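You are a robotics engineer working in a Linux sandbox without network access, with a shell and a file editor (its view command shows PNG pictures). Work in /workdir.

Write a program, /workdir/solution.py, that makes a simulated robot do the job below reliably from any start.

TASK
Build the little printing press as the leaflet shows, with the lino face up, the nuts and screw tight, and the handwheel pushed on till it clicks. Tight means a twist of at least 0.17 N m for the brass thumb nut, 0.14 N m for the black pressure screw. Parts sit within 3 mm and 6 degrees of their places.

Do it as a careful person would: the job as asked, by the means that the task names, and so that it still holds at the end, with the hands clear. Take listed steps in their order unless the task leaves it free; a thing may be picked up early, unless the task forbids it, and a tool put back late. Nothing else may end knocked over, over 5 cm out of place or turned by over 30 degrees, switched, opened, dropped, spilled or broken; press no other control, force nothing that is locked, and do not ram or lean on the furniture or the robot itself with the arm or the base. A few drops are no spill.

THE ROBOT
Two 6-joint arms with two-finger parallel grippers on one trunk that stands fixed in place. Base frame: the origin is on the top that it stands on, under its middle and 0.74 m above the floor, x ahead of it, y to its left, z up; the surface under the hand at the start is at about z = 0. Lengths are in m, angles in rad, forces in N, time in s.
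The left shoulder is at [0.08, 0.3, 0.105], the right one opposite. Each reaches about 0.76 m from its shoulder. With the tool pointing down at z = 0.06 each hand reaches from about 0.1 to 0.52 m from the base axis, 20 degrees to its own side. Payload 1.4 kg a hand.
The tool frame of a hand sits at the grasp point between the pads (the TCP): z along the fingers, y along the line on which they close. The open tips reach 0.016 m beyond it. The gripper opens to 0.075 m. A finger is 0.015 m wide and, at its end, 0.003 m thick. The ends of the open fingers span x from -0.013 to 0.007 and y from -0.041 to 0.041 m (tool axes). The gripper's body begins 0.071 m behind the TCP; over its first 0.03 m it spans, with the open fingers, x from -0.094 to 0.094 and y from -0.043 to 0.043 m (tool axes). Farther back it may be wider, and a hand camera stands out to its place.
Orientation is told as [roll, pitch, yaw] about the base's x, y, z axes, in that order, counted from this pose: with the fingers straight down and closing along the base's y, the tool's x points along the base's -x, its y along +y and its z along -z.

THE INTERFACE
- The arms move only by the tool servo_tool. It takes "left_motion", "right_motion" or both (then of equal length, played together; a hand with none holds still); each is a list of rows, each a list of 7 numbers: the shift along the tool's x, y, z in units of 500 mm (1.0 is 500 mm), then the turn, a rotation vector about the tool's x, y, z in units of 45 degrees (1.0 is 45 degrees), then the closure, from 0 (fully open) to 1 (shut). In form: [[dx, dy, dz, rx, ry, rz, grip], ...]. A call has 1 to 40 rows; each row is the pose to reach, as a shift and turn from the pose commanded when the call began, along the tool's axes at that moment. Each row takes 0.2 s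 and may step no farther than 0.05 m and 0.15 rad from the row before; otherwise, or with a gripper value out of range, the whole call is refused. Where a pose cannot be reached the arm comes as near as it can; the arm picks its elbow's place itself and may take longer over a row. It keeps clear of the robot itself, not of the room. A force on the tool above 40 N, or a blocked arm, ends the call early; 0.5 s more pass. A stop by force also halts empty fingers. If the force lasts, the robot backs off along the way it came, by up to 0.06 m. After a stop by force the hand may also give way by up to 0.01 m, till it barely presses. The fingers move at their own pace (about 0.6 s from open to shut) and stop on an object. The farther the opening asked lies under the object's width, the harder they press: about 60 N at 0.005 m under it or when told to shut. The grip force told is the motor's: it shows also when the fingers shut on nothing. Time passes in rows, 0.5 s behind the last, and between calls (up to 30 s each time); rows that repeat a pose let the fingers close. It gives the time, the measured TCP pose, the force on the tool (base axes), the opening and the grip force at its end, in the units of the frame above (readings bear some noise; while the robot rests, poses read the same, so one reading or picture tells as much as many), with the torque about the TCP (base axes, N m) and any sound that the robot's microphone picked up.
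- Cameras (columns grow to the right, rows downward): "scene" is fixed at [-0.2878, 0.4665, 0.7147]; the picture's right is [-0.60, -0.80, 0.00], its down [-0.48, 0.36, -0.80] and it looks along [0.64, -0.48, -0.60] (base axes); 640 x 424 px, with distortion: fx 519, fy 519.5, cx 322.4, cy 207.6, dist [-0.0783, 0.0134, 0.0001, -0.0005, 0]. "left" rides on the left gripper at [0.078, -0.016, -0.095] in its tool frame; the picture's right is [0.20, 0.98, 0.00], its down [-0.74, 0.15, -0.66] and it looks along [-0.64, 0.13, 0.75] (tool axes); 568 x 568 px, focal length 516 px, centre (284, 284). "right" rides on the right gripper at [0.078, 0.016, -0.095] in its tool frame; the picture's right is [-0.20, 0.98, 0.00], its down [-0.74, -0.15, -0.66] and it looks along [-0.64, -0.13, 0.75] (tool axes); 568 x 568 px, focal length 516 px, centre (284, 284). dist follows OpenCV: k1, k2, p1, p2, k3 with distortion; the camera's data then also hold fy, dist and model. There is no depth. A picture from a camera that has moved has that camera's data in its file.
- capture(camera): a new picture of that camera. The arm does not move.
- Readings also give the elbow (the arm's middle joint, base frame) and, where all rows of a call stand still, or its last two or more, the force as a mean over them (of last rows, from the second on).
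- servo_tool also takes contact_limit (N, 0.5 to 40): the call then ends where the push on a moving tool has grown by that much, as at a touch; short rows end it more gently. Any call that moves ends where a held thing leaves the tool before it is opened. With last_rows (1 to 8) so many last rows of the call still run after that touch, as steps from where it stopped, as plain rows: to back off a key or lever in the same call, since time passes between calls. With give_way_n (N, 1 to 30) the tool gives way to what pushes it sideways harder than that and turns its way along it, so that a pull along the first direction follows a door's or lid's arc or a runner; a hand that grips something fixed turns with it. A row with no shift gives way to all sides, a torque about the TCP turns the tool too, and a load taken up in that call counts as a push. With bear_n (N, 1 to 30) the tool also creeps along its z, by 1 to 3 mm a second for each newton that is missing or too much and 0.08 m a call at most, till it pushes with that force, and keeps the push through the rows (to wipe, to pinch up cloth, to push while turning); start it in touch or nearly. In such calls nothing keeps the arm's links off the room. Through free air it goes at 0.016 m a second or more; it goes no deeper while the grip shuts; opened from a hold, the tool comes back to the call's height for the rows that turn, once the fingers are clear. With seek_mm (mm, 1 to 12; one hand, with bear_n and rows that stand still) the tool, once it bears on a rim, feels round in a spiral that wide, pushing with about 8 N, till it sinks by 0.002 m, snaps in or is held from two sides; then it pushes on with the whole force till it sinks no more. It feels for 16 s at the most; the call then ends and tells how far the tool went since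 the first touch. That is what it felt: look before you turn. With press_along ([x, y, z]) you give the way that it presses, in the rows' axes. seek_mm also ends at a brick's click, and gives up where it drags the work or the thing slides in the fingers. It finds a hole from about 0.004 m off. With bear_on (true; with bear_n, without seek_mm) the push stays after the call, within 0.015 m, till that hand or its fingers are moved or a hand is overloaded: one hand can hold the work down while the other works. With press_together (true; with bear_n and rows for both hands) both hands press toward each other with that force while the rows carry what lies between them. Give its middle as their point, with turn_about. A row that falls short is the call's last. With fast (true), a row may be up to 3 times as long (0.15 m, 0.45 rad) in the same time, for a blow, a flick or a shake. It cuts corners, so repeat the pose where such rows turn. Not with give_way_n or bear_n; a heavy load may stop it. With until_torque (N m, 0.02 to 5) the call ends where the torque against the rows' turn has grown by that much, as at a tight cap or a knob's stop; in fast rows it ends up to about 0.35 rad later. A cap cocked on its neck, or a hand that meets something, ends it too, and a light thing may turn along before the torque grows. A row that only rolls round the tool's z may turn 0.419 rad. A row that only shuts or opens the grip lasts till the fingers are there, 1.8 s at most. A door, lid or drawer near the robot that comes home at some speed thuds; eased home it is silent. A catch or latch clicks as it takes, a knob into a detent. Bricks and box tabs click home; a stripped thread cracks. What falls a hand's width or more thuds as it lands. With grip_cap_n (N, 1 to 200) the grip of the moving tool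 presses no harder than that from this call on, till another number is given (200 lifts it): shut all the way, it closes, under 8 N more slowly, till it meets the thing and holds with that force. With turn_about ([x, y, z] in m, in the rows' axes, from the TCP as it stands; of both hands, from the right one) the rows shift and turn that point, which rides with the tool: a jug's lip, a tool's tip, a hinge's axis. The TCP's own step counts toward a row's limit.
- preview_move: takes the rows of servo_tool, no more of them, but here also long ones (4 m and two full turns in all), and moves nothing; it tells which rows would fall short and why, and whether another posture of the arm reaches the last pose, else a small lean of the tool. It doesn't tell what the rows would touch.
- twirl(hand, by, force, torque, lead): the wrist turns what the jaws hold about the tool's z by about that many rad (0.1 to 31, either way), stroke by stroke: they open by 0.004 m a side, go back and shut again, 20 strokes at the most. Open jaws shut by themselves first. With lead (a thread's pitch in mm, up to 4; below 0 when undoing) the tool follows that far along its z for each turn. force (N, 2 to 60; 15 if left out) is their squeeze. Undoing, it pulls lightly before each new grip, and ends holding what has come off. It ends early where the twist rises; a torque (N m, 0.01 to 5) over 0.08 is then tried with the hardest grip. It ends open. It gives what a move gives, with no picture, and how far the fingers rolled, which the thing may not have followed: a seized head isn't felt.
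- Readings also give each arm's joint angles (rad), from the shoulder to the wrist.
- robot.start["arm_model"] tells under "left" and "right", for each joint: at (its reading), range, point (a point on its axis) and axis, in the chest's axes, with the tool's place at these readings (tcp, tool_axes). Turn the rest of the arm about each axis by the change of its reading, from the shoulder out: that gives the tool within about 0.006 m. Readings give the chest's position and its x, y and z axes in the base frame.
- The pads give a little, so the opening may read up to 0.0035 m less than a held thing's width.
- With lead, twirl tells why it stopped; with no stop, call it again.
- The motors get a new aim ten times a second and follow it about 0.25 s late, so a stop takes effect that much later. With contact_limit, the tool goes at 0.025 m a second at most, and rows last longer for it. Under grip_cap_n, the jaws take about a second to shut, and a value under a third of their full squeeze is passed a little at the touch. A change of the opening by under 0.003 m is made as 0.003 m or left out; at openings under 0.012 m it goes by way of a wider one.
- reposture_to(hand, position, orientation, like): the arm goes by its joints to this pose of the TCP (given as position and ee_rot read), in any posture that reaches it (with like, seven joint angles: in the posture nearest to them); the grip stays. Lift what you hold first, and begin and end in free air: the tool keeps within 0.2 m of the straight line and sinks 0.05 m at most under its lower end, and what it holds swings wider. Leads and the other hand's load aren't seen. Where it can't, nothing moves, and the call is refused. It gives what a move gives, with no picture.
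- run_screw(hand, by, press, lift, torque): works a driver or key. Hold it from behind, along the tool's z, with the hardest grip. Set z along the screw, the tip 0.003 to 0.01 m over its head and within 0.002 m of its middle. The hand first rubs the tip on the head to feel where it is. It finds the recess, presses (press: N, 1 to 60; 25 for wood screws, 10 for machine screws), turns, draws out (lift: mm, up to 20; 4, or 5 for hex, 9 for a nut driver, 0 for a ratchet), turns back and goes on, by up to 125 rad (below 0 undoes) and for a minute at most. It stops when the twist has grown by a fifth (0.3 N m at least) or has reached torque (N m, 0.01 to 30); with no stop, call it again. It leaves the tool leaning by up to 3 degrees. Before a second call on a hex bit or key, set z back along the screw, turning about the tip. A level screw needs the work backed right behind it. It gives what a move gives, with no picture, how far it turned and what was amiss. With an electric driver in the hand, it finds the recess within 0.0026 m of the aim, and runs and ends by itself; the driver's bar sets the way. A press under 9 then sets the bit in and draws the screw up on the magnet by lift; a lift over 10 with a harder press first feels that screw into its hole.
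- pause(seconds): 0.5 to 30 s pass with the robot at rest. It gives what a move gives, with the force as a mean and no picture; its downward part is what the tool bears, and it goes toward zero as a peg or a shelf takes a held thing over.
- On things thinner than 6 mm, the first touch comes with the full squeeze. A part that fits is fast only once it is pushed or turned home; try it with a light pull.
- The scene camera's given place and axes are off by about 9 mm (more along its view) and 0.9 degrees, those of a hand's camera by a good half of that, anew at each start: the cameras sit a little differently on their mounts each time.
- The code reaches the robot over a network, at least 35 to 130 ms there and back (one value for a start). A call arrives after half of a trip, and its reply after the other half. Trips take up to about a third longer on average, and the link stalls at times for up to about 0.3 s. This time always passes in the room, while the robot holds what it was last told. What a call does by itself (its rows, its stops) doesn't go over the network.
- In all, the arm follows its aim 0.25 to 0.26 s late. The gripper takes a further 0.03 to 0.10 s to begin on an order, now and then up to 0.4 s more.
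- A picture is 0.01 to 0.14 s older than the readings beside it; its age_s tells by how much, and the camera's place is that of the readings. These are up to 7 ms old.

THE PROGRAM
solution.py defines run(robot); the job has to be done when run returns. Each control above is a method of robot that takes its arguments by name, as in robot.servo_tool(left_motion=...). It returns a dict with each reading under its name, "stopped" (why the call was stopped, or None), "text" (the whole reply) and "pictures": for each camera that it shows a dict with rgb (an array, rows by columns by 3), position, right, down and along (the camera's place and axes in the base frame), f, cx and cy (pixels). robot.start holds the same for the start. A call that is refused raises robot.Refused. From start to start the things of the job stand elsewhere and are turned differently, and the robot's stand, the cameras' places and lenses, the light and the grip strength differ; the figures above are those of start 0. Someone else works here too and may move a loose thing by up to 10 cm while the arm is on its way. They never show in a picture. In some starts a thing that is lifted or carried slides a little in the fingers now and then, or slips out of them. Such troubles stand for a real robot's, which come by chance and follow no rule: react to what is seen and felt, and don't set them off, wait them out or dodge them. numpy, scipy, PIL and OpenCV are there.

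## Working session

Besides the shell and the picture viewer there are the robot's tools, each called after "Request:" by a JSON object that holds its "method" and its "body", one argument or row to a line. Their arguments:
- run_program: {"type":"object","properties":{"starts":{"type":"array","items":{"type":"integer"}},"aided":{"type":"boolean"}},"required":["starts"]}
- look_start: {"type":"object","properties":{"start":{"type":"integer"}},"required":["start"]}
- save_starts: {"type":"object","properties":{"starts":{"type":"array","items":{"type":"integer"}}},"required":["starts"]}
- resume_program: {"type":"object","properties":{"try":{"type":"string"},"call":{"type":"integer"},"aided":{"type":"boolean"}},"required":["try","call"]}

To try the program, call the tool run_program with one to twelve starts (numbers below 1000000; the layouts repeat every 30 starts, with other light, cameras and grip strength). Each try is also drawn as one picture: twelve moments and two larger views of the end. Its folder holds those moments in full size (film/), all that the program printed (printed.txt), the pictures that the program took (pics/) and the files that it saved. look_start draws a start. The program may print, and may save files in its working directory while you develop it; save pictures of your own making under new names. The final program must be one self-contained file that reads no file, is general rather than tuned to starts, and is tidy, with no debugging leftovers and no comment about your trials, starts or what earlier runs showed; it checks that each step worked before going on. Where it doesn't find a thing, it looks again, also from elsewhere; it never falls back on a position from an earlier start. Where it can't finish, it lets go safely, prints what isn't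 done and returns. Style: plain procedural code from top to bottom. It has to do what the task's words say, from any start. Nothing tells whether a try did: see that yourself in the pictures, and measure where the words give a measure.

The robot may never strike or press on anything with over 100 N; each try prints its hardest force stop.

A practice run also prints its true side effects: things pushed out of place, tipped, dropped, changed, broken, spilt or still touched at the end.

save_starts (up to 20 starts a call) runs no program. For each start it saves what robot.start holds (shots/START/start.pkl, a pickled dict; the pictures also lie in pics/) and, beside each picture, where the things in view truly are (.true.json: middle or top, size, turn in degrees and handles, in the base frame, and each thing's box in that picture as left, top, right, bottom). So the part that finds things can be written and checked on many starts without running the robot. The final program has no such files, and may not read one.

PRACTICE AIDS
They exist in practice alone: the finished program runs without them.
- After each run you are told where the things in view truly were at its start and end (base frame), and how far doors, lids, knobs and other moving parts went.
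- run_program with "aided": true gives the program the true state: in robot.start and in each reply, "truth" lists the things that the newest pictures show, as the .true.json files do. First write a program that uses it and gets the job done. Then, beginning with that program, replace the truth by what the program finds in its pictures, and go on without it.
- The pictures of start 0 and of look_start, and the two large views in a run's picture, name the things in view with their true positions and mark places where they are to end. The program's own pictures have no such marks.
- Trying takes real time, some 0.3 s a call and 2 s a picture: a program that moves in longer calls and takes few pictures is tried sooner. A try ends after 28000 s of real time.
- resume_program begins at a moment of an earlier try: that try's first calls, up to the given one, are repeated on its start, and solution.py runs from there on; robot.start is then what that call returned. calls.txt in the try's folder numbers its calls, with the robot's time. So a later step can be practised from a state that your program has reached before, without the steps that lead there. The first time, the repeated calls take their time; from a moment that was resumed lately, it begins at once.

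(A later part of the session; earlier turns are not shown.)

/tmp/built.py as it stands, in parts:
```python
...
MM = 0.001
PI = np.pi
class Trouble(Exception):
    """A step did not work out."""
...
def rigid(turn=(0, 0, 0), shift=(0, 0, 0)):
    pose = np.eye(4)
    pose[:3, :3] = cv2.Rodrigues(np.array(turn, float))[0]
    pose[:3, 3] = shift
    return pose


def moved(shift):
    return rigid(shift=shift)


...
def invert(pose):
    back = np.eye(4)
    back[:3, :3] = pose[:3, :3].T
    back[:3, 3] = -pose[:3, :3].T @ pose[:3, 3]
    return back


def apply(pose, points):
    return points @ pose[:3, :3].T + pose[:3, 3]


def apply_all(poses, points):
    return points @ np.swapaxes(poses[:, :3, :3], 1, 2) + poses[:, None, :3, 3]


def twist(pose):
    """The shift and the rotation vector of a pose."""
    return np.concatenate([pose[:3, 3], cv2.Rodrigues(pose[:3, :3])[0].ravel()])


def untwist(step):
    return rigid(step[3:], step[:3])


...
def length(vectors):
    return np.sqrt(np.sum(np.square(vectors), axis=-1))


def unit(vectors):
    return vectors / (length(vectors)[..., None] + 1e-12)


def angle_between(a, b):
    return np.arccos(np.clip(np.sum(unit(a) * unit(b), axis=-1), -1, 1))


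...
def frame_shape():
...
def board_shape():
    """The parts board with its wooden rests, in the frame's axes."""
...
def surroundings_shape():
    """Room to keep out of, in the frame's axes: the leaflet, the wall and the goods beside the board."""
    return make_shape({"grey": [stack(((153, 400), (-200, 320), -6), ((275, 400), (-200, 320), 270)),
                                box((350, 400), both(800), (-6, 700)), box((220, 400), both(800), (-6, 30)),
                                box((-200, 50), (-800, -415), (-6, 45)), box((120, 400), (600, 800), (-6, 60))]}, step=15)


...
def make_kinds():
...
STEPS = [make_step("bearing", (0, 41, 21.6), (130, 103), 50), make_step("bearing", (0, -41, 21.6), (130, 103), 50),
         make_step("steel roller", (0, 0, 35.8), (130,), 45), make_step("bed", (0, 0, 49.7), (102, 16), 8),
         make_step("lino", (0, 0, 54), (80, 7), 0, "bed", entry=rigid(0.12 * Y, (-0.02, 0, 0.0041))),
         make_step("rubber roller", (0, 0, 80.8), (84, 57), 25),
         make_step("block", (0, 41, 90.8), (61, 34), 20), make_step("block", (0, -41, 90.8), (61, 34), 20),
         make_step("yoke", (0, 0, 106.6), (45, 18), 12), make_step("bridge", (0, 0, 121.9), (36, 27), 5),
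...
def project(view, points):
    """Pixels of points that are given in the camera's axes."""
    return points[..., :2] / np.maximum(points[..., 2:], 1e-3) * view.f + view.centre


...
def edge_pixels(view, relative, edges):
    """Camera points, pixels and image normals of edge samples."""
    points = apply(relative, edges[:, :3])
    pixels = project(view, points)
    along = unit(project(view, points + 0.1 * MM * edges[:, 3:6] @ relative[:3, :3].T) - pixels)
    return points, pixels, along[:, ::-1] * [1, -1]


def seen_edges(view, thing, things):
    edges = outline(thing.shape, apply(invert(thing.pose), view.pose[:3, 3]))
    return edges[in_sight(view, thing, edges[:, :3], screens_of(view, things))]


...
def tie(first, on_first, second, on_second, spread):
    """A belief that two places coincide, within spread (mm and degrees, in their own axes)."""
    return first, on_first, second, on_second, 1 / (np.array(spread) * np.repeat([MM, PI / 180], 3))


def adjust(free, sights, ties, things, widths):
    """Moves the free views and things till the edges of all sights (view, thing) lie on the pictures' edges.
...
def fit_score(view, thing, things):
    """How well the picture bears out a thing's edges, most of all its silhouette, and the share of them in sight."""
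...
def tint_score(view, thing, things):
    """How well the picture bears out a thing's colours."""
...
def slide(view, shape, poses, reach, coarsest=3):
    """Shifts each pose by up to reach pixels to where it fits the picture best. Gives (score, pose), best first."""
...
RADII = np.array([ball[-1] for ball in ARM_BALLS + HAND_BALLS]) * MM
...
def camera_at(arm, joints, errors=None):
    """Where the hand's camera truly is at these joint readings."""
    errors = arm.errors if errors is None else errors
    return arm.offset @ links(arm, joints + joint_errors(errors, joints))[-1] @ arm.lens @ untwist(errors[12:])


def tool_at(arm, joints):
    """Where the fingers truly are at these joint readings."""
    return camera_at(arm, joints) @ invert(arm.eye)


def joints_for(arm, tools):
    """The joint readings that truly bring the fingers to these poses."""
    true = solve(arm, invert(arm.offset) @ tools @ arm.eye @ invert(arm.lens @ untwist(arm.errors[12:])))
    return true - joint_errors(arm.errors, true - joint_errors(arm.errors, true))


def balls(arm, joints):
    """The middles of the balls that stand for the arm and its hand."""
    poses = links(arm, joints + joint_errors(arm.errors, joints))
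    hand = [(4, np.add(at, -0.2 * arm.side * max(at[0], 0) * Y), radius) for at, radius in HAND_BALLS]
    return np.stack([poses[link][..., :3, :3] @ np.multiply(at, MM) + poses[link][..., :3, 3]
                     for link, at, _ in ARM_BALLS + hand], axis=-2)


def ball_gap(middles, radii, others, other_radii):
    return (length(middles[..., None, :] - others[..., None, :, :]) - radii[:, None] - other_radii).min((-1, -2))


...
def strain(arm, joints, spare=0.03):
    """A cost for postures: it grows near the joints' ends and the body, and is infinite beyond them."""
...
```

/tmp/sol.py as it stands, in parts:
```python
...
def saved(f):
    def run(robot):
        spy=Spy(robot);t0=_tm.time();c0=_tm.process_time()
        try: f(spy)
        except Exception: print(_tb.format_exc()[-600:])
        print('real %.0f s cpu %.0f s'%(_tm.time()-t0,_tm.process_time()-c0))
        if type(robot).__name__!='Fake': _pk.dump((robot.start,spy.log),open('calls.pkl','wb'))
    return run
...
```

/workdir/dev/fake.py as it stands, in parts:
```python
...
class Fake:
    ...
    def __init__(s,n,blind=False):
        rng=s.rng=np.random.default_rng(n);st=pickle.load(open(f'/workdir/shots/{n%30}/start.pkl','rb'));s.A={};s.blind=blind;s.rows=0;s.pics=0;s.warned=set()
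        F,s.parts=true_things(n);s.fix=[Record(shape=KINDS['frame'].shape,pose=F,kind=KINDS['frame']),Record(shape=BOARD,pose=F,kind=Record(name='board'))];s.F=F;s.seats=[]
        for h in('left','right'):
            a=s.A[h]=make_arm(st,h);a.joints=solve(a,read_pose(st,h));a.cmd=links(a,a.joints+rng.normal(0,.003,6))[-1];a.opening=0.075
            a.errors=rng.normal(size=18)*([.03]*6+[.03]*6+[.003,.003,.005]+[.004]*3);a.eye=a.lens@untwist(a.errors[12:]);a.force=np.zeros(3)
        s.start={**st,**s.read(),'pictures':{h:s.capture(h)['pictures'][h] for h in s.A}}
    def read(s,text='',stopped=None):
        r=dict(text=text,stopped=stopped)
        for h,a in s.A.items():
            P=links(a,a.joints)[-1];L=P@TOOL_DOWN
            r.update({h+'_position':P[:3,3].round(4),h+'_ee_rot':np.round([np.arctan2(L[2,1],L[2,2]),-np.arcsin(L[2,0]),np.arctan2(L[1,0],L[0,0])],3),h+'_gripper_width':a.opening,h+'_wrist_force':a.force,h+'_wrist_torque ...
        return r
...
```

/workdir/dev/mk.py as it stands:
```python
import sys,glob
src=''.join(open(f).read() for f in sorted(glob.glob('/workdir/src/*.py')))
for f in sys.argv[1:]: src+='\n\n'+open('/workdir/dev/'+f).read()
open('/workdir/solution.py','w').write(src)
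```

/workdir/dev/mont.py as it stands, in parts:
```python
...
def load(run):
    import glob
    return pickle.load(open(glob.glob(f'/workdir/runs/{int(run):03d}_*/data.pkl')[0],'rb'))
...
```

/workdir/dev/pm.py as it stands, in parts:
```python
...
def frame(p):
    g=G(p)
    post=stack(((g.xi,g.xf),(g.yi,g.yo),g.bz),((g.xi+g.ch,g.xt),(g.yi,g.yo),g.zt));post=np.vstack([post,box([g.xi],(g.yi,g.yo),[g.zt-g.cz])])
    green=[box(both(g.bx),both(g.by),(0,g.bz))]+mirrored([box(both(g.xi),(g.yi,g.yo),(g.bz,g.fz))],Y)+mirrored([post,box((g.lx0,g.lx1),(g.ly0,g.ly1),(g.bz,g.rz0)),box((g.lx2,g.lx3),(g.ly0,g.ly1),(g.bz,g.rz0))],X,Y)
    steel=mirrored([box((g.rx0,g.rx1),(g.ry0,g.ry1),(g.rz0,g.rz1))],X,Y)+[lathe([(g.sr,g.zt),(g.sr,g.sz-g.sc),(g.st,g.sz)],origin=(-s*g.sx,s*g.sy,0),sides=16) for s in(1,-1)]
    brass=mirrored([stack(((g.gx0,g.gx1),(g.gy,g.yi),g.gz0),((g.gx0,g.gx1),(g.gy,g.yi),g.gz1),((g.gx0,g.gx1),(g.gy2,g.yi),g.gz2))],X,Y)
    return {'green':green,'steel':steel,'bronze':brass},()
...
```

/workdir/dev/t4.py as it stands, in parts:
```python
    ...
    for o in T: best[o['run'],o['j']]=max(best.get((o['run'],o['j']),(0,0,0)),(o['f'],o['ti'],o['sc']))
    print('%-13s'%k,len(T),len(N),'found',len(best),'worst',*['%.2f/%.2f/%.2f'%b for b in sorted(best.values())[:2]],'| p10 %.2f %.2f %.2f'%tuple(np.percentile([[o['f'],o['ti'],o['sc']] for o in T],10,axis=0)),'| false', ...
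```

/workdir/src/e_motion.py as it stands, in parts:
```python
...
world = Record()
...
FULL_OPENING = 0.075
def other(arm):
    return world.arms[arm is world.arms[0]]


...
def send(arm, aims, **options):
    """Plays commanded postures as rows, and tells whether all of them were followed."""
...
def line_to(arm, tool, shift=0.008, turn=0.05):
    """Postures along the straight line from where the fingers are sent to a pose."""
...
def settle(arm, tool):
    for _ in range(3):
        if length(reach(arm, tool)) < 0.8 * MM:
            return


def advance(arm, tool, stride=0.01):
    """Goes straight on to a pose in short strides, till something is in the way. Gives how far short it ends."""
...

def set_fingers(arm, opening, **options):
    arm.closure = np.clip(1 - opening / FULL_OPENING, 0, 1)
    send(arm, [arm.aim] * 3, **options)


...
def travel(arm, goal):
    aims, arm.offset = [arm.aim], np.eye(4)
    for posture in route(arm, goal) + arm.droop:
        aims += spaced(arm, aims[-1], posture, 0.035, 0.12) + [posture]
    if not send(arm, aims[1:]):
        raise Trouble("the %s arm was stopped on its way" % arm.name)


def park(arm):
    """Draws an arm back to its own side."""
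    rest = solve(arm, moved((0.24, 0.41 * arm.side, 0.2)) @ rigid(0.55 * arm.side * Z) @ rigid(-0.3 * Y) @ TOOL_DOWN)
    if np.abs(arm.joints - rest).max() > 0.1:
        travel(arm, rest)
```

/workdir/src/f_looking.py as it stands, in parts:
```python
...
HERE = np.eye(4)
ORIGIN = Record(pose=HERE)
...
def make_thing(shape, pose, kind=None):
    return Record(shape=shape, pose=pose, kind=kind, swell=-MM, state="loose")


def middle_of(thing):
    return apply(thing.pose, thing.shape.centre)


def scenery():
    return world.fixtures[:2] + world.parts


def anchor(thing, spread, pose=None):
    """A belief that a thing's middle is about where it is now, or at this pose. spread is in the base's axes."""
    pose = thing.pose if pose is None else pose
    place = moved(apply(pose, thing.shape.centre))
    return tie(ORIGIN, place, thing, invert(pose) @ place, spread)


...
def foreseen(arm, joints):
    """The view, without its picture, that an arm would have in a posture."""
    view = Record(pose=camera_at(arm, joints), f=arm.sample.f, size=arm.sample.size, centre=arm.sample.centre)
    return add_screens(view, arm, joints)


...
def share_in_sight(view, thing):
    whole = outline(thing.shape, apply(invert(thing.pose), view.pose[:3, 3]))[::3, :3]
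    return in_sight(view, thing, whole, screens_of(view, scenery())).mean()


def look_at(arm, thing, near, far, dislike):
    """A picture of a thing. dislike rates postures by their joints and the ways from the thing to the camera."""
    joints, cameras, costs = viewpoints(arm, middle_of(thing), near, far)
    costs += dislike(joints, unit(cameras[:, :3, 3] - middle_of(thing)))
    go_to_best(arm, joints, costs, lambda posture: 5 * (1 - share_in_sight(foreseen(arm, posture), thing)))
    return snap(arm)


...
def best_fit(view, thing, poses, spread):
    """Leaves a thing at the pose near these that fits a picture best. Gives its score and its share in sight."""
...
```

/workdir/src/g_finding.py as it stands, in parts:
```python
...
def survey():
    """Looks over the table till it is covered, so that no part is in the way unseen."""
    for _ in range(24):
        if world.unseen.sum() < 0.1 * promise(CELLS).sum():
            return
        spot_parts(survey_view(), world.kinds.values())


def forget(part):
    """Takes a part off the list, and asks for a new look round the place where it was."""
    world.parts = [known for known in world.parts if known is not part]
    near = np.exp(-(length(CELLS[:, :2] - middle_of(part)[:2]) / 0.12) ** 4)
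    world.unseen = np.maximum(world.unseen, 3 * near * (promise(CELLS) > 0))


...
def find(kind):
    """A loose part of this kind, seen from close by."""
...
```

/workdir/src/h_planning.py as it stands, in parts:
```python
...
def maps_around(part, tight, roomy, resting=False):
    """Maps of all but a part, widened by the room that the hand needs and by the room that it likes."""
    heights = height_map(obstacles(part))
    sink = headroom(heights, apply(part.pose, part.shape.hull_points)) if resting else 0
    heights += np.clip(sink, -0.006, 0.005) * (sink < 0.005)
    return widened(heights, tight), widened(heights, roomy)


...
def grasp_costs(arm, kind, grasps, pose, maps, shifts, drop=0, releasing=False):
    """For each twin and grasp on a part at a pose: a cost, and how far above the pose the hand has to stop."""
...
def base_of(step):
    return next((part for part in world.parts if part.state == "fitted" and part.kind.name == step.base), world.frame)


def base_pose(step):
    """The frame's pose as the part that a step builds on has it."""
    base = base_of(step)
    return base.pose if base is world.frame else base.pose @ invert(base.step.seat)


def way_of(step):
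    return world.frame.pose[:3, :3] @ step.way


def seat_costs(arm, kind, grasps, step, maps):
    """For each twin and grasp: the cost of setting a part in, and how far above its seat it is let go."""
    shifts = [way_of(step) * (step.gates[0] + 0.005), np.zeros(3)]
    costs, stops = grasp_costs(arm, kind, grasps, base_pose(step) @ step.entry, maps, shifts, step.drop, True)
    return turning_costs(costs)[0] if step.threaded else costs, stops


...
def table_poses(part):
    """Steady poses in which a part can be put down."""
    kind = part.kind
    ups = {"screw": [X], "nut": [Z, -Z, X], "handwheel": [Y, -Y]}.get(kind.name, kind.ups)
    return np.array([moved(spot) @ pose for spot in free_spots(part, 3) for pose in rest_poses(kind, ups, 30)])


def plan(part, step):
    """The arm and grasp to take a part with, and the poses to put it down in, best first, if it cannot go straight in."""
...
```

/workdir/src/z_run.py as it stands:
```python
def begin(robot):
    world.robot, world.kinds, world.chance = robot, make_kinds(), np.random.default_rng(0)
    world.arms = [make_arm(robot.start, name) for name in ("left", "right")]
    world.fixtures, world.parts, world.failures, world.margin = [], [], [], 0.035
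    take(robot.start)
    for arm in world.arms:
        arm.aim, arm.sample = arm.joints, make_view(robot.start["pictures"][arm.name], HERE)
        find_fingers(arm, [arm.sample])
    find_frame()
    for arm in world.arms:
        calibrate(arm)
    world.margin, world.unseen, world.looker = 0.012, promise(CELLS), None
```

```bash
cd /workdir; cat > src/i_handling.py <<'E'


# ---------------------------------------------------------------- taking and putting down

IN_HAND = np.array([2, 0.5, 2, 1, 4, 1])


def raised(pose, height, way=Z):
    return moved(height * way) @ pose


def tool_of(arm):
    return tool_at(arm, arm.joints)


def withdraw(arm, height, way=Z):
    """Draws the hand straight back, as far as the arm allows."""
    lifts = np.array([raised(tool_of(arm), lift, way) for lift in np.linspace(0, max(height, MM), 12)])
    fine = np.isfinite(strain(arm, joints_for(arm, lifts), 0))
    send(arm, line_to(arm, lifts[max(np.append(fine, False).argmin() - 1, 0)]) + arm.droop)


def stray(part, pose):
    """How far a part's corners lie from where they would at a pose, or at any that looks the same."""
    corners = part.shape.cloud
    return length(apply_all(pose @ part.kind.twins, corners) - apply(part.pose, corners)).max(1).min()


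def nearest_twin(kind, pose, like):
    """The pose that looks the same as pose and is turned most like another."""
    if kind.round:
        axis = pose[:3, :3] @ kind.axis
        old = like[:3, :3] @ kind.axis
        twin = rigid(unit(np.cross(old, axis)) * angle_between(old, axis)) @ like
        twin[:3, 3] = pose[:3, 3]
        return twin
    twins = pose @ kind.twins
    return twins[np.sum(twins[:, :3, :3] * like[:3, :3], axis=(1, 2)).argmax()]


def refit(view, part, spread):
    """Fits a part anew near its known pose. Tells whether it shows there."""
    known = part.pose
    score, share = best_fit(view, part, [known], spread)
    seen = score > 0.66 and share > 0.25 and tint_score(view, part, scenery()) > 0.4
    part.pose = nearest_twin(part.kind, part.pose, known) if seen else known
    return seen


def hand_tie(view, part, spread):
    return tie(view, invert(view.arm.eye), part, part.grasp, spread)


def fit_held(view, slack=1):
    """Finds how the part sits in the fingers of the hand that took a picture. Gives the fit's score."""
    part, fits = view.arm.held, []
    tool = view.pose @ invert(view.arm.eye)
    strays = world.chance.normal(size=(40, 6)) * IN_HAND * slack * np.repeat([MM, PI / 180], 3)
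    poses = np.array([tool @ untwist(step) @ invert(part.grasp) for step in strays])
    for part.pose in [tool @ invert(part.grasp)] + [pose for _, pose in slide(view, part.shape, poses, 4, 1)[:3]]:
        adjust([part], [(view, part)], [hand_tie(view, part, IN_HAND * slack)], scenery(), np.geomspace(5, 1, 8))
        fits.append((fit_score(view, part, scenery())[0], part.pose))
        if fits[-1][0] > 0.85:
            break
    score, pose = max(fits, key=lambda fit: fit[0])
    part.pose = nearest_twin(part.kind, pose, tool @ invert(part.grasp))
    part.grasp = invert(part.pose) @ tool
    return score


def pick(arm, part, grasp):
    """Takes a part. The hand's camera leads the fingers round it."""
    park(other(arm))
    set_fingers(arm, grasp.opening * MM)
    travel(arm, joints_for(arm, raised(part.pose @ grasp.pose, HOVER)))
    try:
        for height, spread in ((HOVER, (10, 10, 5, 4, 4, 6)), (HOVER / 2, (2, 2, 2, 2, 2, 2))):
            settle(arm, raised(part.pose @ grasp.pose, height))
            known = part.pose
            if not refit(snap(arm), part, spread) or stray(part, known) > 0.02:
                raise Trouble("the %s is not where it was seen" % part.kind.name)
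        settle(arm, raised(part.pose @ grasp.pose, HOVER / 2))
        world.failures.append(part.pose @ grasp.pose)
        if advance(arm, part.pose @ grasp.pose) > 4 * MM:
            raise Trouble("the fingers do not get round the %s" % part.kind.name)
        part.grasp, part.width = invert(part.pose) @ tool_of(arm), grasp.width
        set_fingers(arm, 0)
        if abs(arm.opening / MM + 1 - grasp.width) > 3:
            set_fingers(arm, grasp.opening * MM)
            raise Trouble("the fingers did not close well on the %s" % part.kind.name)
        part.grasp[:3, 3] -= part.grasp[:3, 1] * ((part.grasp[:3, 3] - grasp.pose[:3, 3]) @ part.grasp[:3, 1])
        arm.held, part.state = part, "held"
    finally:
        withdraw(arm, HOVER)
    fit_held(snap(arm))
    world.failures.pop()


def let_go(arm):
    part, arm.held = arm.held, None
    part.state = "loose"
    set_fingers(arm, min(part.width + 7, 75) * MM)
    send(arm, [arm.aim] * 2)


def held_grasp(part):
    return Record(poses=part.grasp[None], widths=[part.width], openings=[part.width])


def put_down(arm, poses):
    """Puts the held part on the board, in the first of these poses that the hand has room for."""
    part = arm.held
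    maps = maps_around(part, 2, 8)
    for pose in poses:
        costs, stops = grasp_costs(arm, part.kind, held_grasp(part), pose, maps, [HOVER * Z, 0 * Z], 4 * MM, True)
        if np.isfinite(costs).any():
            tool = pose @ part.kind.twins[costs.argmin()] @ part.grasp
            park(other(arm))
            travel(arm, joints_for(arm, raised(tool, HOVER)))
            settle(arm, raised(tool, HOVER / 3))
            advance(arm, raised(tool, -8 * MM), 3 * MM)
            let_go(arm)
            return withdraw(arm, HOVER)
    raise Trouble("there is no place to put the %s down" % part.kind.name)


# ---------------------------------------------------------------- setting parts in

def register(view):
    """Corrects a view's pose, and with it the arm's, by the frame in it. Tells whether the frame shows."""
    known, fits = view.pose, []
    belief = tie(ORIGIN, known, view, HERE, (4, 4, 4, 1, 1, 1))
    for attempt in range(12):
        view.pose = known @ moved(world.chance.normal(size=3) * 3 * MM * (attempt > 0))
        adjust([view], [(view, world.frame)], [belief], scenery(), np.geomspace(7, 1, 10))
        fits.append((fit_score(view, world.frame, scenery())[0], view.pose))
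        if fits[-1][0] > 0.8:
            break
    score, pose = max(fits, key=lambda fit: fit[0])
    view.pose = known
    if score > 0.68:
        move_view(view, pose)
    return score > 0.68


def move_view(view, pose):
    arm = view.arm
    view.pose, arm.offset = pose, pose @ invert(camera_at(arm, view.joints)) @ arm.offset
    if arm.held:
        arm.held.pose = tool_of(arm) @ invert(arm.held.grasp)


def watch(arm, path):
    """Brings the other hand's camera to where it sees the held part from the side, clear of the arm's path."""
    part, watcher = arm.held, other(arm)
    swept = balls(arm, path).reshape(-1, 3)
    own = unit(camera_at(arm, arm.joints)[:3, 3] - middle_of(part))

    def dislike(joints, ways):
        room = ball_gap(balls(watcher, joints), RADII, swept, np.tile(RADII, len(path)))
        return np.where(room > 0.015, 4 * (ways @ own) ** 2 + 4 * (ways[:, 2] - 0.4) ** 2, np.inf)

    set_fingers(watcher, FULL_OPENING)
    return look_at(watcher, part, 0.17 + part.shape.radius / 2, 0.27, dislike)


def measure(arm, views, base):
    """Finds the held part and its base in the frame, from the hand's own picture and the other's."""
    part = arm.held
    views = [view for view in views if register(view) or view.arm is arm]
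    fit_held(views[0])
    ties = [tie(ORIGIN, view.pose, view, HERE, (1, 1, 1, 0.3, 0.3, 0.3)) for view in views] + [hand_tie(views[0], part, IN_HAND)]
    bases = [base] * (base is not world.frame)
    ties += [anchor(base, (1, 1, 0.3, 0.2, 0.2, 0.7)) for base in bases]
    adjust([part] + views + bases, list(itertools.product(views, [part, world.frame] + bases)), ties, scenery(), np.geomspace(5, 1, 8))
    tool = views[0].pose @ invert(arm.eye)
    part.grasp = invert(nearest_twin(part.kind, part.pose, tool @ invert(part.grasp))) @ tool
    for view in views:
        move_view(view, view.pose)


def line_up(arm, step, entry, gate):
    """Brings the held part to a gate before its place, till both cameras see it in line."""
    part, watcher = arm.held, other(arm)
    for attempt in range(6):
        settle(arm, raised(base_pose(step) @ entry, gate, way_of(step)) @ part.grasp)
        if share_in_sight(foreseen(watcher, watcher.joints), part) < 0.4 or length(tool_of(watcher)[:3, 3] - middle_of(part)) > 0.2:
            side = watch(arm, line_to(arm, base_pose(step) @ entry @ part.grasp, 0.03))
        else:
            side = snap(watcher)
        measure(arm, [snap(arm), side], base_of(step))
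        target = raised(base_pose(step) @ entry, gate, way_of(step))
        misses = apply(part.pose, part.shape.cloud) - apply(target, part.shape.cloud)
        if length(np.cross(misses, way_of(step))).max() < (0.5 + 0.1 * attempt) * MM:
            return
    raise Trouble("the %s cannot be lined up" % part.kind.name)


def set_in(arm, step):
    """Carries the held part to its place, sets it in and lets go."""
    part, way = arm.held, way_of(step)
    costs, stops = seat_costs(arm, part.kind, held_grasp(part), step, maps_around(part, 1, 4))
    if not np.isfinite(costs.min()):
        raise Trouble("the %s does not sit well in the fingers" % part.kind.name)
    entry, stop = step.entry @ part.kind.twins[costs.argmin()], stops.ravel()[costs.argmin()]
    park(other(arm))
    travel(arm, joints_for(arm, raised(base_pose(step) @ entry, step.gates[0] + 0.005, way) @ part.grasp))
    try:
        for gate in step.gates:
            line_up(arm, step, entry, gate)
        for attempt in range(6):
            aside = np.cross(world.chance.normal(size=3), way) * 0.3 * MM * attempt
            goal = moved(aside) @ raised(base_pose(step) @ entry, stop, way) @ part.grasp
            if step.threaded:
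                return screw_down(arm, step, goal)
            if advance(arm, goal) < 2 * MM:
                return let_go(arm)
            line_up(arm, step, entry, step.gates[-1])
        raise Trouble("the %s does not go in" % part.kind.name)
    finally:
        withdraw(arm, step.gates[0] + 0.005 - (tool_of(arm) @ invert(part.grasp) @ invert(base_pose(step) @ entry))[:3, 3] @ way)


def check_seat(part, step):
    """Looks at a part that was set in. Gives the shift from its place to where it is."""
    seat, tried = base_pose(step) @ step.seat, [np.zeros(3)]
    released = nearest_twin(part.kind, part.pose, seat)
    arms = sorted(world.arms, key=lambda arm: length(middle_of(part) - arm.base))
    for arm in arms * 2:
        park(other(arm))
        set_fingers(arm, FULL_OPENING)
        part.pose = seat
        view = look_at(arm, part, 0.19 + part.shape.radius / 2, 0.28, lambda joints, ways: 2 * (ways @ np.array(tried).T).max(1))
        tried.append(unit(view.pose[:3, 3] - middle_of(part)))
        if register(view):
            score, share = best_fit(view, part, [seat, released], (2, 2, 5, 2, 2, 2))
            if score > 0.7 and share > 0.25:
                part.pose = nearest_twin(part.kind, part.pose, seat)
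                return middle_of(part) - apply(seat, part.shape.centre)
    forget(part)
    raise Trouble("the %s is not seen in its place" % part.kind.name)


def fit_part(step):
    """Does one step of the leaflet."""
    kind = world.kinds[step.name]
    for _ in range(10):
        try:
            part = find(kind)
            arm, grasp, downs = plan(part, step)
            pick(arm, part, grasp)
            if downs:
                put_down(arm, downs)
                continue
            set_in(arm, step)
            if length(check_seat(part, step)) < 2.5 * MM:
                part.state, part.step = "fitted", step
                return
        except Trouble as trouble:
            print(trouble)
            for arm in world.arms:
                if arm.held:
                    put_down(arm, table_poses(arm.held))
    raise Trouble("the %s could not be fitted" % step.name)
E
cat > dev/spy.py <<'E'
import pickle as _pk,time as _tm,traceback as _tb,os as _os,glob as _gl
np.set_printoptions(precision=1,suppress=True,linewidth=200)
class Spy:
    def __init__(s,robot): s.r=robot;s.start=robot.start;s.Refused=robot.Refused;s.log=[];s.truth=None;s.n=0;s.t=0
    def __getattr__(s,name):
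        def call(**kw):
            r=getattr(s.r,name)(**kw);s.n+=1;s.truth=r.get('truth',s.truth);s.t=r.get('time',s.t)
            if r.get('stopped'): log('STOPPED',r['stopped'])
            s.log.append((name,kw,{k:v for k,v in r.items() if k!='pictures'}));return r
        return call
_L=open('log.txt','w');_last=[None]
def log(*a): print('%d'%getattr(getattr(world,'robot',None),'n',0),*a,file=_L,flush=True)
_print=print
def print(*a): log('PRINT',*a)
def mm(T): return np.r_[twist(T)[:3]*1000,np.degrees(twist(T)[3:])]
def rel(p): return mm(invert(world.frame.pose)@p)
def state():
    return dict(n=world.robot.n,frame=world.frame.pose,unseen=world.unseen,margin=world.margin,failures=world.failures,
      arms=[{k:v for k,v in vars(a).items() if k not in('held','sample')}|dict(held=next((i for i,p in enumerate(world.parts) if p is a.held),None),sample=Record(f=a.sample.f,size=a.sample.size,centre=a.sample.centre)) for a in world.arms],
      parts=[{k:v for k,v in vars(p).items() if k not in('kind','shape')}|dict(kind=p.kind.name) for p in world.parts])
def checkpoint(name): _pk.dump(state(),open('ck_%s.pkl'%name,'wb'));log('checkpoint',name)
def restore(robot,d):
    if isinstance(d,str): d=_pk.load(open(_gl.glob(d)[0],'rb'))
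    world.robot,world.kinds,world.chance=robot,make_kinds(),np.random.default_rng(0);robot.n=d['n']
    world.frame=make_thing(frame_shape(),d['frame'],Record(name='frame'));world.fixtures=[world.frame,make_thing(board_shape(),d['frame']),make_thing(surroundings_shape(),d['frame'])]
    world.unseen,world.margin,world.failures,world.looker=d['unseen'],d['margin'],d['failures'],None
    world.parts=[Record(**p|dict(kind=world.kinds[p['kind']],shape=world.kinds[p['kind']].shape)) for p in d['parts']]
    world.arms=[Record(**a|dict(held=None if a['held'] is None else world.parts[a['held']])) for a in d['arms']]
_o=dict(globals())
def snap(arm):
    v=_o['snap'](arm);v.n=world.robot.n;_os.makedirs('v',exist_ok=True);cv2.imwrite('v/%04d.png'%v.n,v.rgb.astype(np.uint8)[...,::-1])
    if hasattr(world,'unseen'): _pk.dump(state()|dict(arm=arm.name,white=v.white,truth=world.robot.truth),open('v/%04d.pkl'%v.n,'wb'))
    return v
def draw(view,things,tag=''):
    im=(255*(view.rgb/255.)**0.6).astype(np.uint8);U=[edge_pixels(view,invert(view.pose)@t.pose,seen_edges(view,t,scenery()))[1] for t in things]
    u=project(view,apply(invert(view.pose)@things[0].pose,things[0].shape.cloud));c=(u.min(0)+u.max(0))/2;r=min(284,(u.max(0)-u.min(0)).max()*0.7+40);c=(c.clip(r,568-r)-r).astype(int);r=int(2*r)
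    im=cv2.resize(im[c[1]:c[1]+r,c[0]:c[0]+r],(400,400),interpolation=cv2.INTER_CUBIC if r<400 else cv2.INTER_AREA)
    for k,uv in enumerate(U):
        for u in uv: cv2.circle(im,tuple((((u-c+0.5)*400/r-0.5)*16).astype(int)),12,[(255,0,255),(0,255,255),(255,255,0)][k%3],-1,cv2.LINE_AA,4)
    im=np.ascontiguousarray(im[::-1,::-1]);cv2.putText(im,'%d%s %s'%(view.n,view.arm.name[0],tag),(3,16),0,0.55,(255,255,0),2);_os.makedirs('o',exist_ok=True);cv2.imwrite('o/%04d.jpg'%view.n,im[...,::-1])
def hook(name,after):
    if name not in _o: return
    def f(*a,**k):
        r=_o[name](*a,**k);after(r,*a,**k);return r
    globals()[name]=f
sc=lambda v,p:'%.2f/%.2f/%.2f'%(*fit_score(v,p,scenery()),tint_score(v,p,scenery()))
hook('refit',lambda r,v,p,s:(log('refit',r,sc(v,p),rel(p.pose)),draw(v,[p],'refit')))
hook('examine',lambda r,v,p:(log('examine',p.kind.name,'%.2f'%p.credit,sc(v,p),rel(p.pose)),draw(v,[p],'examine')))
hook('fit_held',lambda r,v,*a:(log('held %.2f'%r,mm(v.arm.held.grasp)),draw(v,[v.arm.held],'held')))
hook('register',lambda r,v:(_last.__setitem__(0,v),r or (log('register failed',sc(v,world.frame)),draw(v,[world.frame],'register'))))
def _m(r,arm,views,base):
    p=arm.held;log('measure',*[sc(v,p)[:9]+':'+sc(v,world.frame)[:4] for v in views],rel(p.pose),'grasp',mm(p.grasp)[:3])
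    for v in views: draw(v,[p,world.frame]+[base]*(base is not world.frame),'measure')
hook('measure',_m)
hook('plan',lambda r,p,s:log('plan',p.kind.name,r[0].name,'cost %.1f'%r[1].cost,'w',r[1].width,mm(r[1].pose),len(r[2])))
hook('advance',lambda r,arm,*a:log('advance short %.1f'%(r*1000),'F',np.array(world.reading[arm.name+'_wrist_force'])))
hook('set_fingers',lambda r,arm,o,**k:o<0.07 and log('fingers %.0f -> %.1f'%(o*1000,arm.opening*1000)))
hook('check_seat',lambda r,p,s:(log('seat',p.kind.name,r*1000,sc(_last[0],p),rel(p.pose)),draw(_last[0],[p,world.frame],'seat')))
def saved(f):
    def run(robot):
        spy=Spy(robot);t0=_tm.time();c0=_tm.process_time()
        try: f(spy)
        except Exception: _print(_tb.format_exc()[-500:]);log(_tb.format_exc())
        _print('real %.0f s cpu %.0f s calls %d'%(_tm.time()-t0,_tm.process_time()-c0,spy.n))
        if type(robot).__name__!='Fake': _pk.dump(spy.log,open('calls.pkl','wb'))
    return run
E
cat > dev/x3.py <<'E'
def explore(robot):
    begin(robot);checkpoint('cal');survey();checkpoint('survey')
    for p in world.parts: log(p.kind.name,'%.2f'%p.credit,(middle_of(p)-world.frame.pose[:3,3])*1000)
    for k,step in enumerate(STEPS[:2]):
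        fit_part(step);checkpoint('s%d'%k)
run=saved(explore)
E
mkdir -p /tmp/w; cd /tmp/w; export OMP_NUM_THREADS=1 OPENBLAS_NUM_THREADS=1; timeout 560 python /workdir/dev/fake.py 24 spy.py x3.py; cat log.txt
```

```text
== start 24
 1847, in checkpoint
    def checkpoint(name): _pk.dump(state(),open('ck_%s.pkl'%name,'wb'));log('checkpoint',name)
                                                                        ~~~^^^^^^^^^^^^^^^^^^^
  File "/tmp/sol.py", line 1838, in log
    def log(*a): print('%d'%getattr(getattr(world,'robot',None),'n',0),*a,file=_L,flush=True)
                 ~~~~~^^^^^^^^^^^^^^^^^^^^^^^^^^^^^^^^^^^^^^^^^^^^^^^^^^^^^^^^^^^^^^^^^^^^^^^
TypeError: print() got an unexpected keyword argument 'file'
Traceback (most recent call last):
  File "/tmp/sol.py", line 1888, in run
    try: f(spy)
         ~^^^^^
  File "/tmp/sol.py", line 1896, in explore
    begin(robot);checkpoint('cal');survey();checkpoint('survey')
                 ~~~~~~~~~~^^^^^^^
  File "/tmp/sol.py", line 1847, in checkpoint
    def checkpoint(name): _pk.dump(state(),open('ck_%s.pkl'%name,'wb'));log('checkpoint',name)
                                                                        ~~~^^^^^^^^^^^^^^^^^^^
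  File "/tmp/sol.py", line 1838, in log
    def log(*a): print('%d'%getattr(getattr(world,'robot',None),'n',0),*a,file=_L,flush=True)
                 ~~~~~^^^^^^^^^^^^^^^^^^^^^^^^^^^^^^^^^^^^^^^^^^^^^^^^^^^^^^^^^^^^^^^^^^^^^^^
TypeError: print() got an unexpected keyword argument 'file'

During handling of the above exception, another exception occurred:

Traceback (most recent call last):
  File "/workdir/dev/fake.py", line 114, in <module>
    g={'__name__':'sol'};exec(compile(src,'/tmp/sol.py','exec'),g);r=Fake(int(n));r.seats=[(t.name,t.seat) for t in g['STEPS']];print('== start',n);g['run'](r);print('rows',r.rows,'pictures',r.pics)
                                                                                                                                                    ~~~~~~~~^^^
  File "/tmp/sol.py", line 1889, in run
    except Exception: _print(_tb.format_exc()[-500:]);log(_tb.format_exc())
                                                      ~~~^^^^^^^^^^^^^^^^^^
  File "/tmp/sol.py", line 1838, in log
    def log(*a): print('%d'%getattr(getattr(world,'robot',None),'n',0),*a,file=_L,flush=True)
                 ~~~~~^^^^^^^^^^^^^^^^^^^^^^^^^^^^^^^^^^^^^^^^^^^^^^^^^^^^^^^^^^^^^^^^^^^^^^^
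TypeError: print() got an unexpected keyword argument 'file'
```

```bash
cd /workdir; sed -i 's/^def log(\*a): print(/def log(*a): _print(/' dev/spy.py; cd /tmp/w; export OMP_NUM_THREADS=1 OPENBLAS_NUM_THREADS=1; timeout 570 python /workdir/dev/fake.py 24 spy.py x3.py; cut -c1-220 log.txt | head -70
```

```text
== start 24
  !! left bearing hits frame by 2.3
real 42 s cpu 42 s calls 156
rows 1430 pictures 48
32 checkpoint cal
64 checkpoint survey
64 screw 1.37 [-70.1 165.    7.6]
64 steel roller 1.41 [-120.3 -206.8   20.6]
64 rubber roller 1.48 [ -30.3 -195.7   19.7]
64 handwheel 1.17 [ -57.9 -300.1   34.8]
64 yoke 1.51 [ 20.9 164.7  13.8]
64 bridge 1.37 [-81.   11.8  28.5]
64 bed 1.49 [ 10.5 300.4  15. ]
64 lino 1.38 [-122.9  327.3    8.5]
64 bridge 1.44 [  91.3 -176.5   15.5]
64 nut 1.29 [  88.3 -378.     7.8]
64 nut 1.37 [   9.2 -351.7    6.4]
64 nut 1.36 [  76.7 -378.9   25.9]
64 block 1.28 [128.9 210.    5.3]
64 block 1.33 [130.1 138.5   4.6]
64 bearing 1.29 [-164.3   12.4   17.3]
64 bearing 1.31 [-104.    89.6   19.6]
67 examine bearing 1.36 0.92/1.00/0.91 [-103.9   90.1   -0.8   -0.2   -0.   115. ]
67 plan bearing left cost 3.1 w 18 [  2.2  -0.   29.5 163.1   0.  -76.1] 0
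68 fingers 30 -> 30.0
72 refit True 0.82/0.77/0.98 [-103.8   89.9    0.2   -0.2    0.1  114.9]
74 refit True 0.83/1.00/0.97 [-103.8   89.9    0.1   -0.3    0.1  114.9]
78 advance short 0.9 F [0. 0. 0.]
79 fingers 0 -> 18.0
81 held 0.86 [  2.3  -0.   29.9 162.6  -0.  -77.1]
88 held 0.90 [   2.4    0.    29.9 -163.     0.2   76.3]
88 measure 0.90/0.77:0.95 0.98/0.55:0.88 [   0.1   40.3  151.2    0.3    0.1 -179.6] grasp [ 2.5  0.1 29.9]
91 held 0.88 [   2.4    0.    29.9 -162.9    0.3   76.4]
91 measure 0.89/0.77:0.95 0.98/0.52:0.87 [  -0.    41.5  151.7    0.     0.1 -180. ] grasp [ 2.5  0.1 29.9]
94 held 0.88 [   2.4    0.    29.9 -162.8    0.3   76.5]
94 measure 0.88/0.75:0.96 0.97/0.47:0.87 [ -0.1  40.9 124.3   0.4  -0.  180. ] grasp [ 2.4  0.1 30. ]
103 advance short 0.8 F [0. 0. 0.]
104 fingers 25 -> 25.0
110 seat bearing [ 0.9  0.4 -0.8] 0.82/0.70/0.87 [ 1.4 41.5 20.9  0.5 -1.8  1.5]
110 checkpoint s0
113 examine bearing 1.41 0.95/1.00/0.97 [-166.    11.    -0.2    0.     0.1  141. ]
113 plan bearing right cost 2.5 w 18 [ -5.4   0.   36.3  -0.  150.   -0. ] 0
114 fingers 30 -> 30.0
118 refit True 0.94/0.86/0.90 [-164.9    9.8    0.9   -0.5   -0.1  140.5]
120 refit True 0.89/1.00/0.92 [-165.7   10.7    0.2    0.     0.1  141.1]
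124 advance short -0.1 F [0. 0. 0.]
125 fingers 0 -> 18.0
127 held 0.87 [ -4.9  -0.1  35.4  -0.2 150.    0.3]
135 held 0.80 [ -4.9  -0.1  35.3  -0.1 150.    0.2]
135 measure 0.80/0.78:0.94 0.91/0.62:0.95 [ -0.2 -41.  151.9   0.3  -0.    0.1] grasp [-5.  -0.1 35.3]
138 held 0.81 [ -4.8  -0.1  35.3  -0.1 149.9   0.2]
138 measure 0.78/0.78:0.95 0.87/0.60:0.94 [  0.1 -40.5 124.3   0.2   0.1   0. ] grasp [-5.  -0.  35.4]
148 advance short 0.6 F [0. 0. 0.]
149 fingers 25 -> 25.0
156 seat bearing [-1.2 -0.3  0.9] 0.78/0.73/0.93 [ -1.2 -41.5  22.5  -0.6  -0.   -1.5]
156 checkpoint s1
```

```bash
cd /workdir; python dev/mk.py spy.py x3.py
```

```text
(no output)
```

Request:
{"method": "run_program", "body": {
  "starts": [24],
  "aided": true
}}

```text
start 24: the program ran to its end; ended at 989 s after 425 calls; force stops 0; side effects: left bearing is still touched; picture: runs/019_start24/film.png
truly, at the start (base frame, m): bronze fork bearing middle [0.214, -0.019, 0.024], turned 51.0 degrees; black pressure block middle [0.508, 0.18, 0.014], turned 9.0 degrees; bronze fork bearing middle [0.276, 0.06, 0.024], turned 25.0 degrees; black pressure block middle [0.508, 0.109, 0.014], turned -65.0 degrees; steel roller middle [0.26, -0.237, 0.026], turned 150.0 degrees; press bed middle [0.39, 0.27, 0.021], turned -90.0 degrees; lino block middle [0.257, 0.295, 0.013], turned 22.0 degrees; black rubber roller middle [0.35, -0.225, 0.026], turned 172.0 degrees; steel yoke middle [0.4, 0.135, 0.021], turned -90.0 degrees; green bridge plate middle [0.472, -0.206, 0.022], turned -179.0 degrees; brass thumb nut middle [0.39, -0.382, 0.013], turned -68.0 degrees; brass thumb nut middle [0.468, -0.408, 0.013], turned 98.0 degrees; black pressure screw middle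 [0.309, 0.14, 0.021], turned -157.0 degrees; red handwheel middle [0.326, -0.342, 0.034], turned -180.0 degrees; press frame middle [0.38, -0.03, 0.079], turned -90.0 degrees; press parts board middle [0.36, -0.03, 0.015], turned -90.0 degrees
truly, at the end (base frame, m): bronze fork bearing middle [0.405, 0.058, 0.091], turned 96.0 degrees; black pressure block middle [0.508, 0.18, 0.014], turned 9.0 degrees; bronze fork bearing middle [0.276, 0.06, 0.024], turned 25.0 degrees; black pressure block middle [0.508, 0.109, 0.014], turned -65.0 degrees; steel roller middle [0.26, -0.237, 0.026], turned 154.0 degrees; press bed middle [0.39, 0.27, 0.021], turned -90.0 degrees; lino block middle [0.257, 0.295, 0.013], turned 22.0 degrees; black rubber roller middle [0.35, -0.225, 0.026], turned 174.0 degrees; steel yoke middle [0.4, 0.135, 0.021], turned -90.0 degrees; green bridge plate middle [0.472, -0.207, 0.021], turned -179.0 degrees; brass thumb nut middle [0.39, -0.382, 0.013], turned -68.0 degrees; brass thumb nut middle [0.468, -0.408, 0.013], turned 97.0 degrees; red handwheel middle [0.326, -0.342, 0.034], turned -180.0 degrees; press frame middle [0.381, -0.03, 0.079], turned -90.0 degrees; press parts board middle [0.36, -0.03, 0.015], turned -90.0 degrees; press leaflet middle [0.635, 0.02, 0.133], turned -90.0 degrees
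{arm.name + "_motion": rows}, **options))
         ~~~~~~~~~~~~~~~~~~~~~~^^^^^^^^^^^^^^^^^^^^^^^^^^^^^^^^^^^^^^^^^^^
  File "solution.py", line 1833, in call
    r=getattr(s.r,name)(**kw);s.n+=1;s.truth=r.get('truth',s.truth);s.t=r.get('time',s.t)
           ~~~~~~~~~~~~^^
Refused: row 1 steps farther than a row can; nothing moved

real 1444 s cpu 77 s calls 424
```

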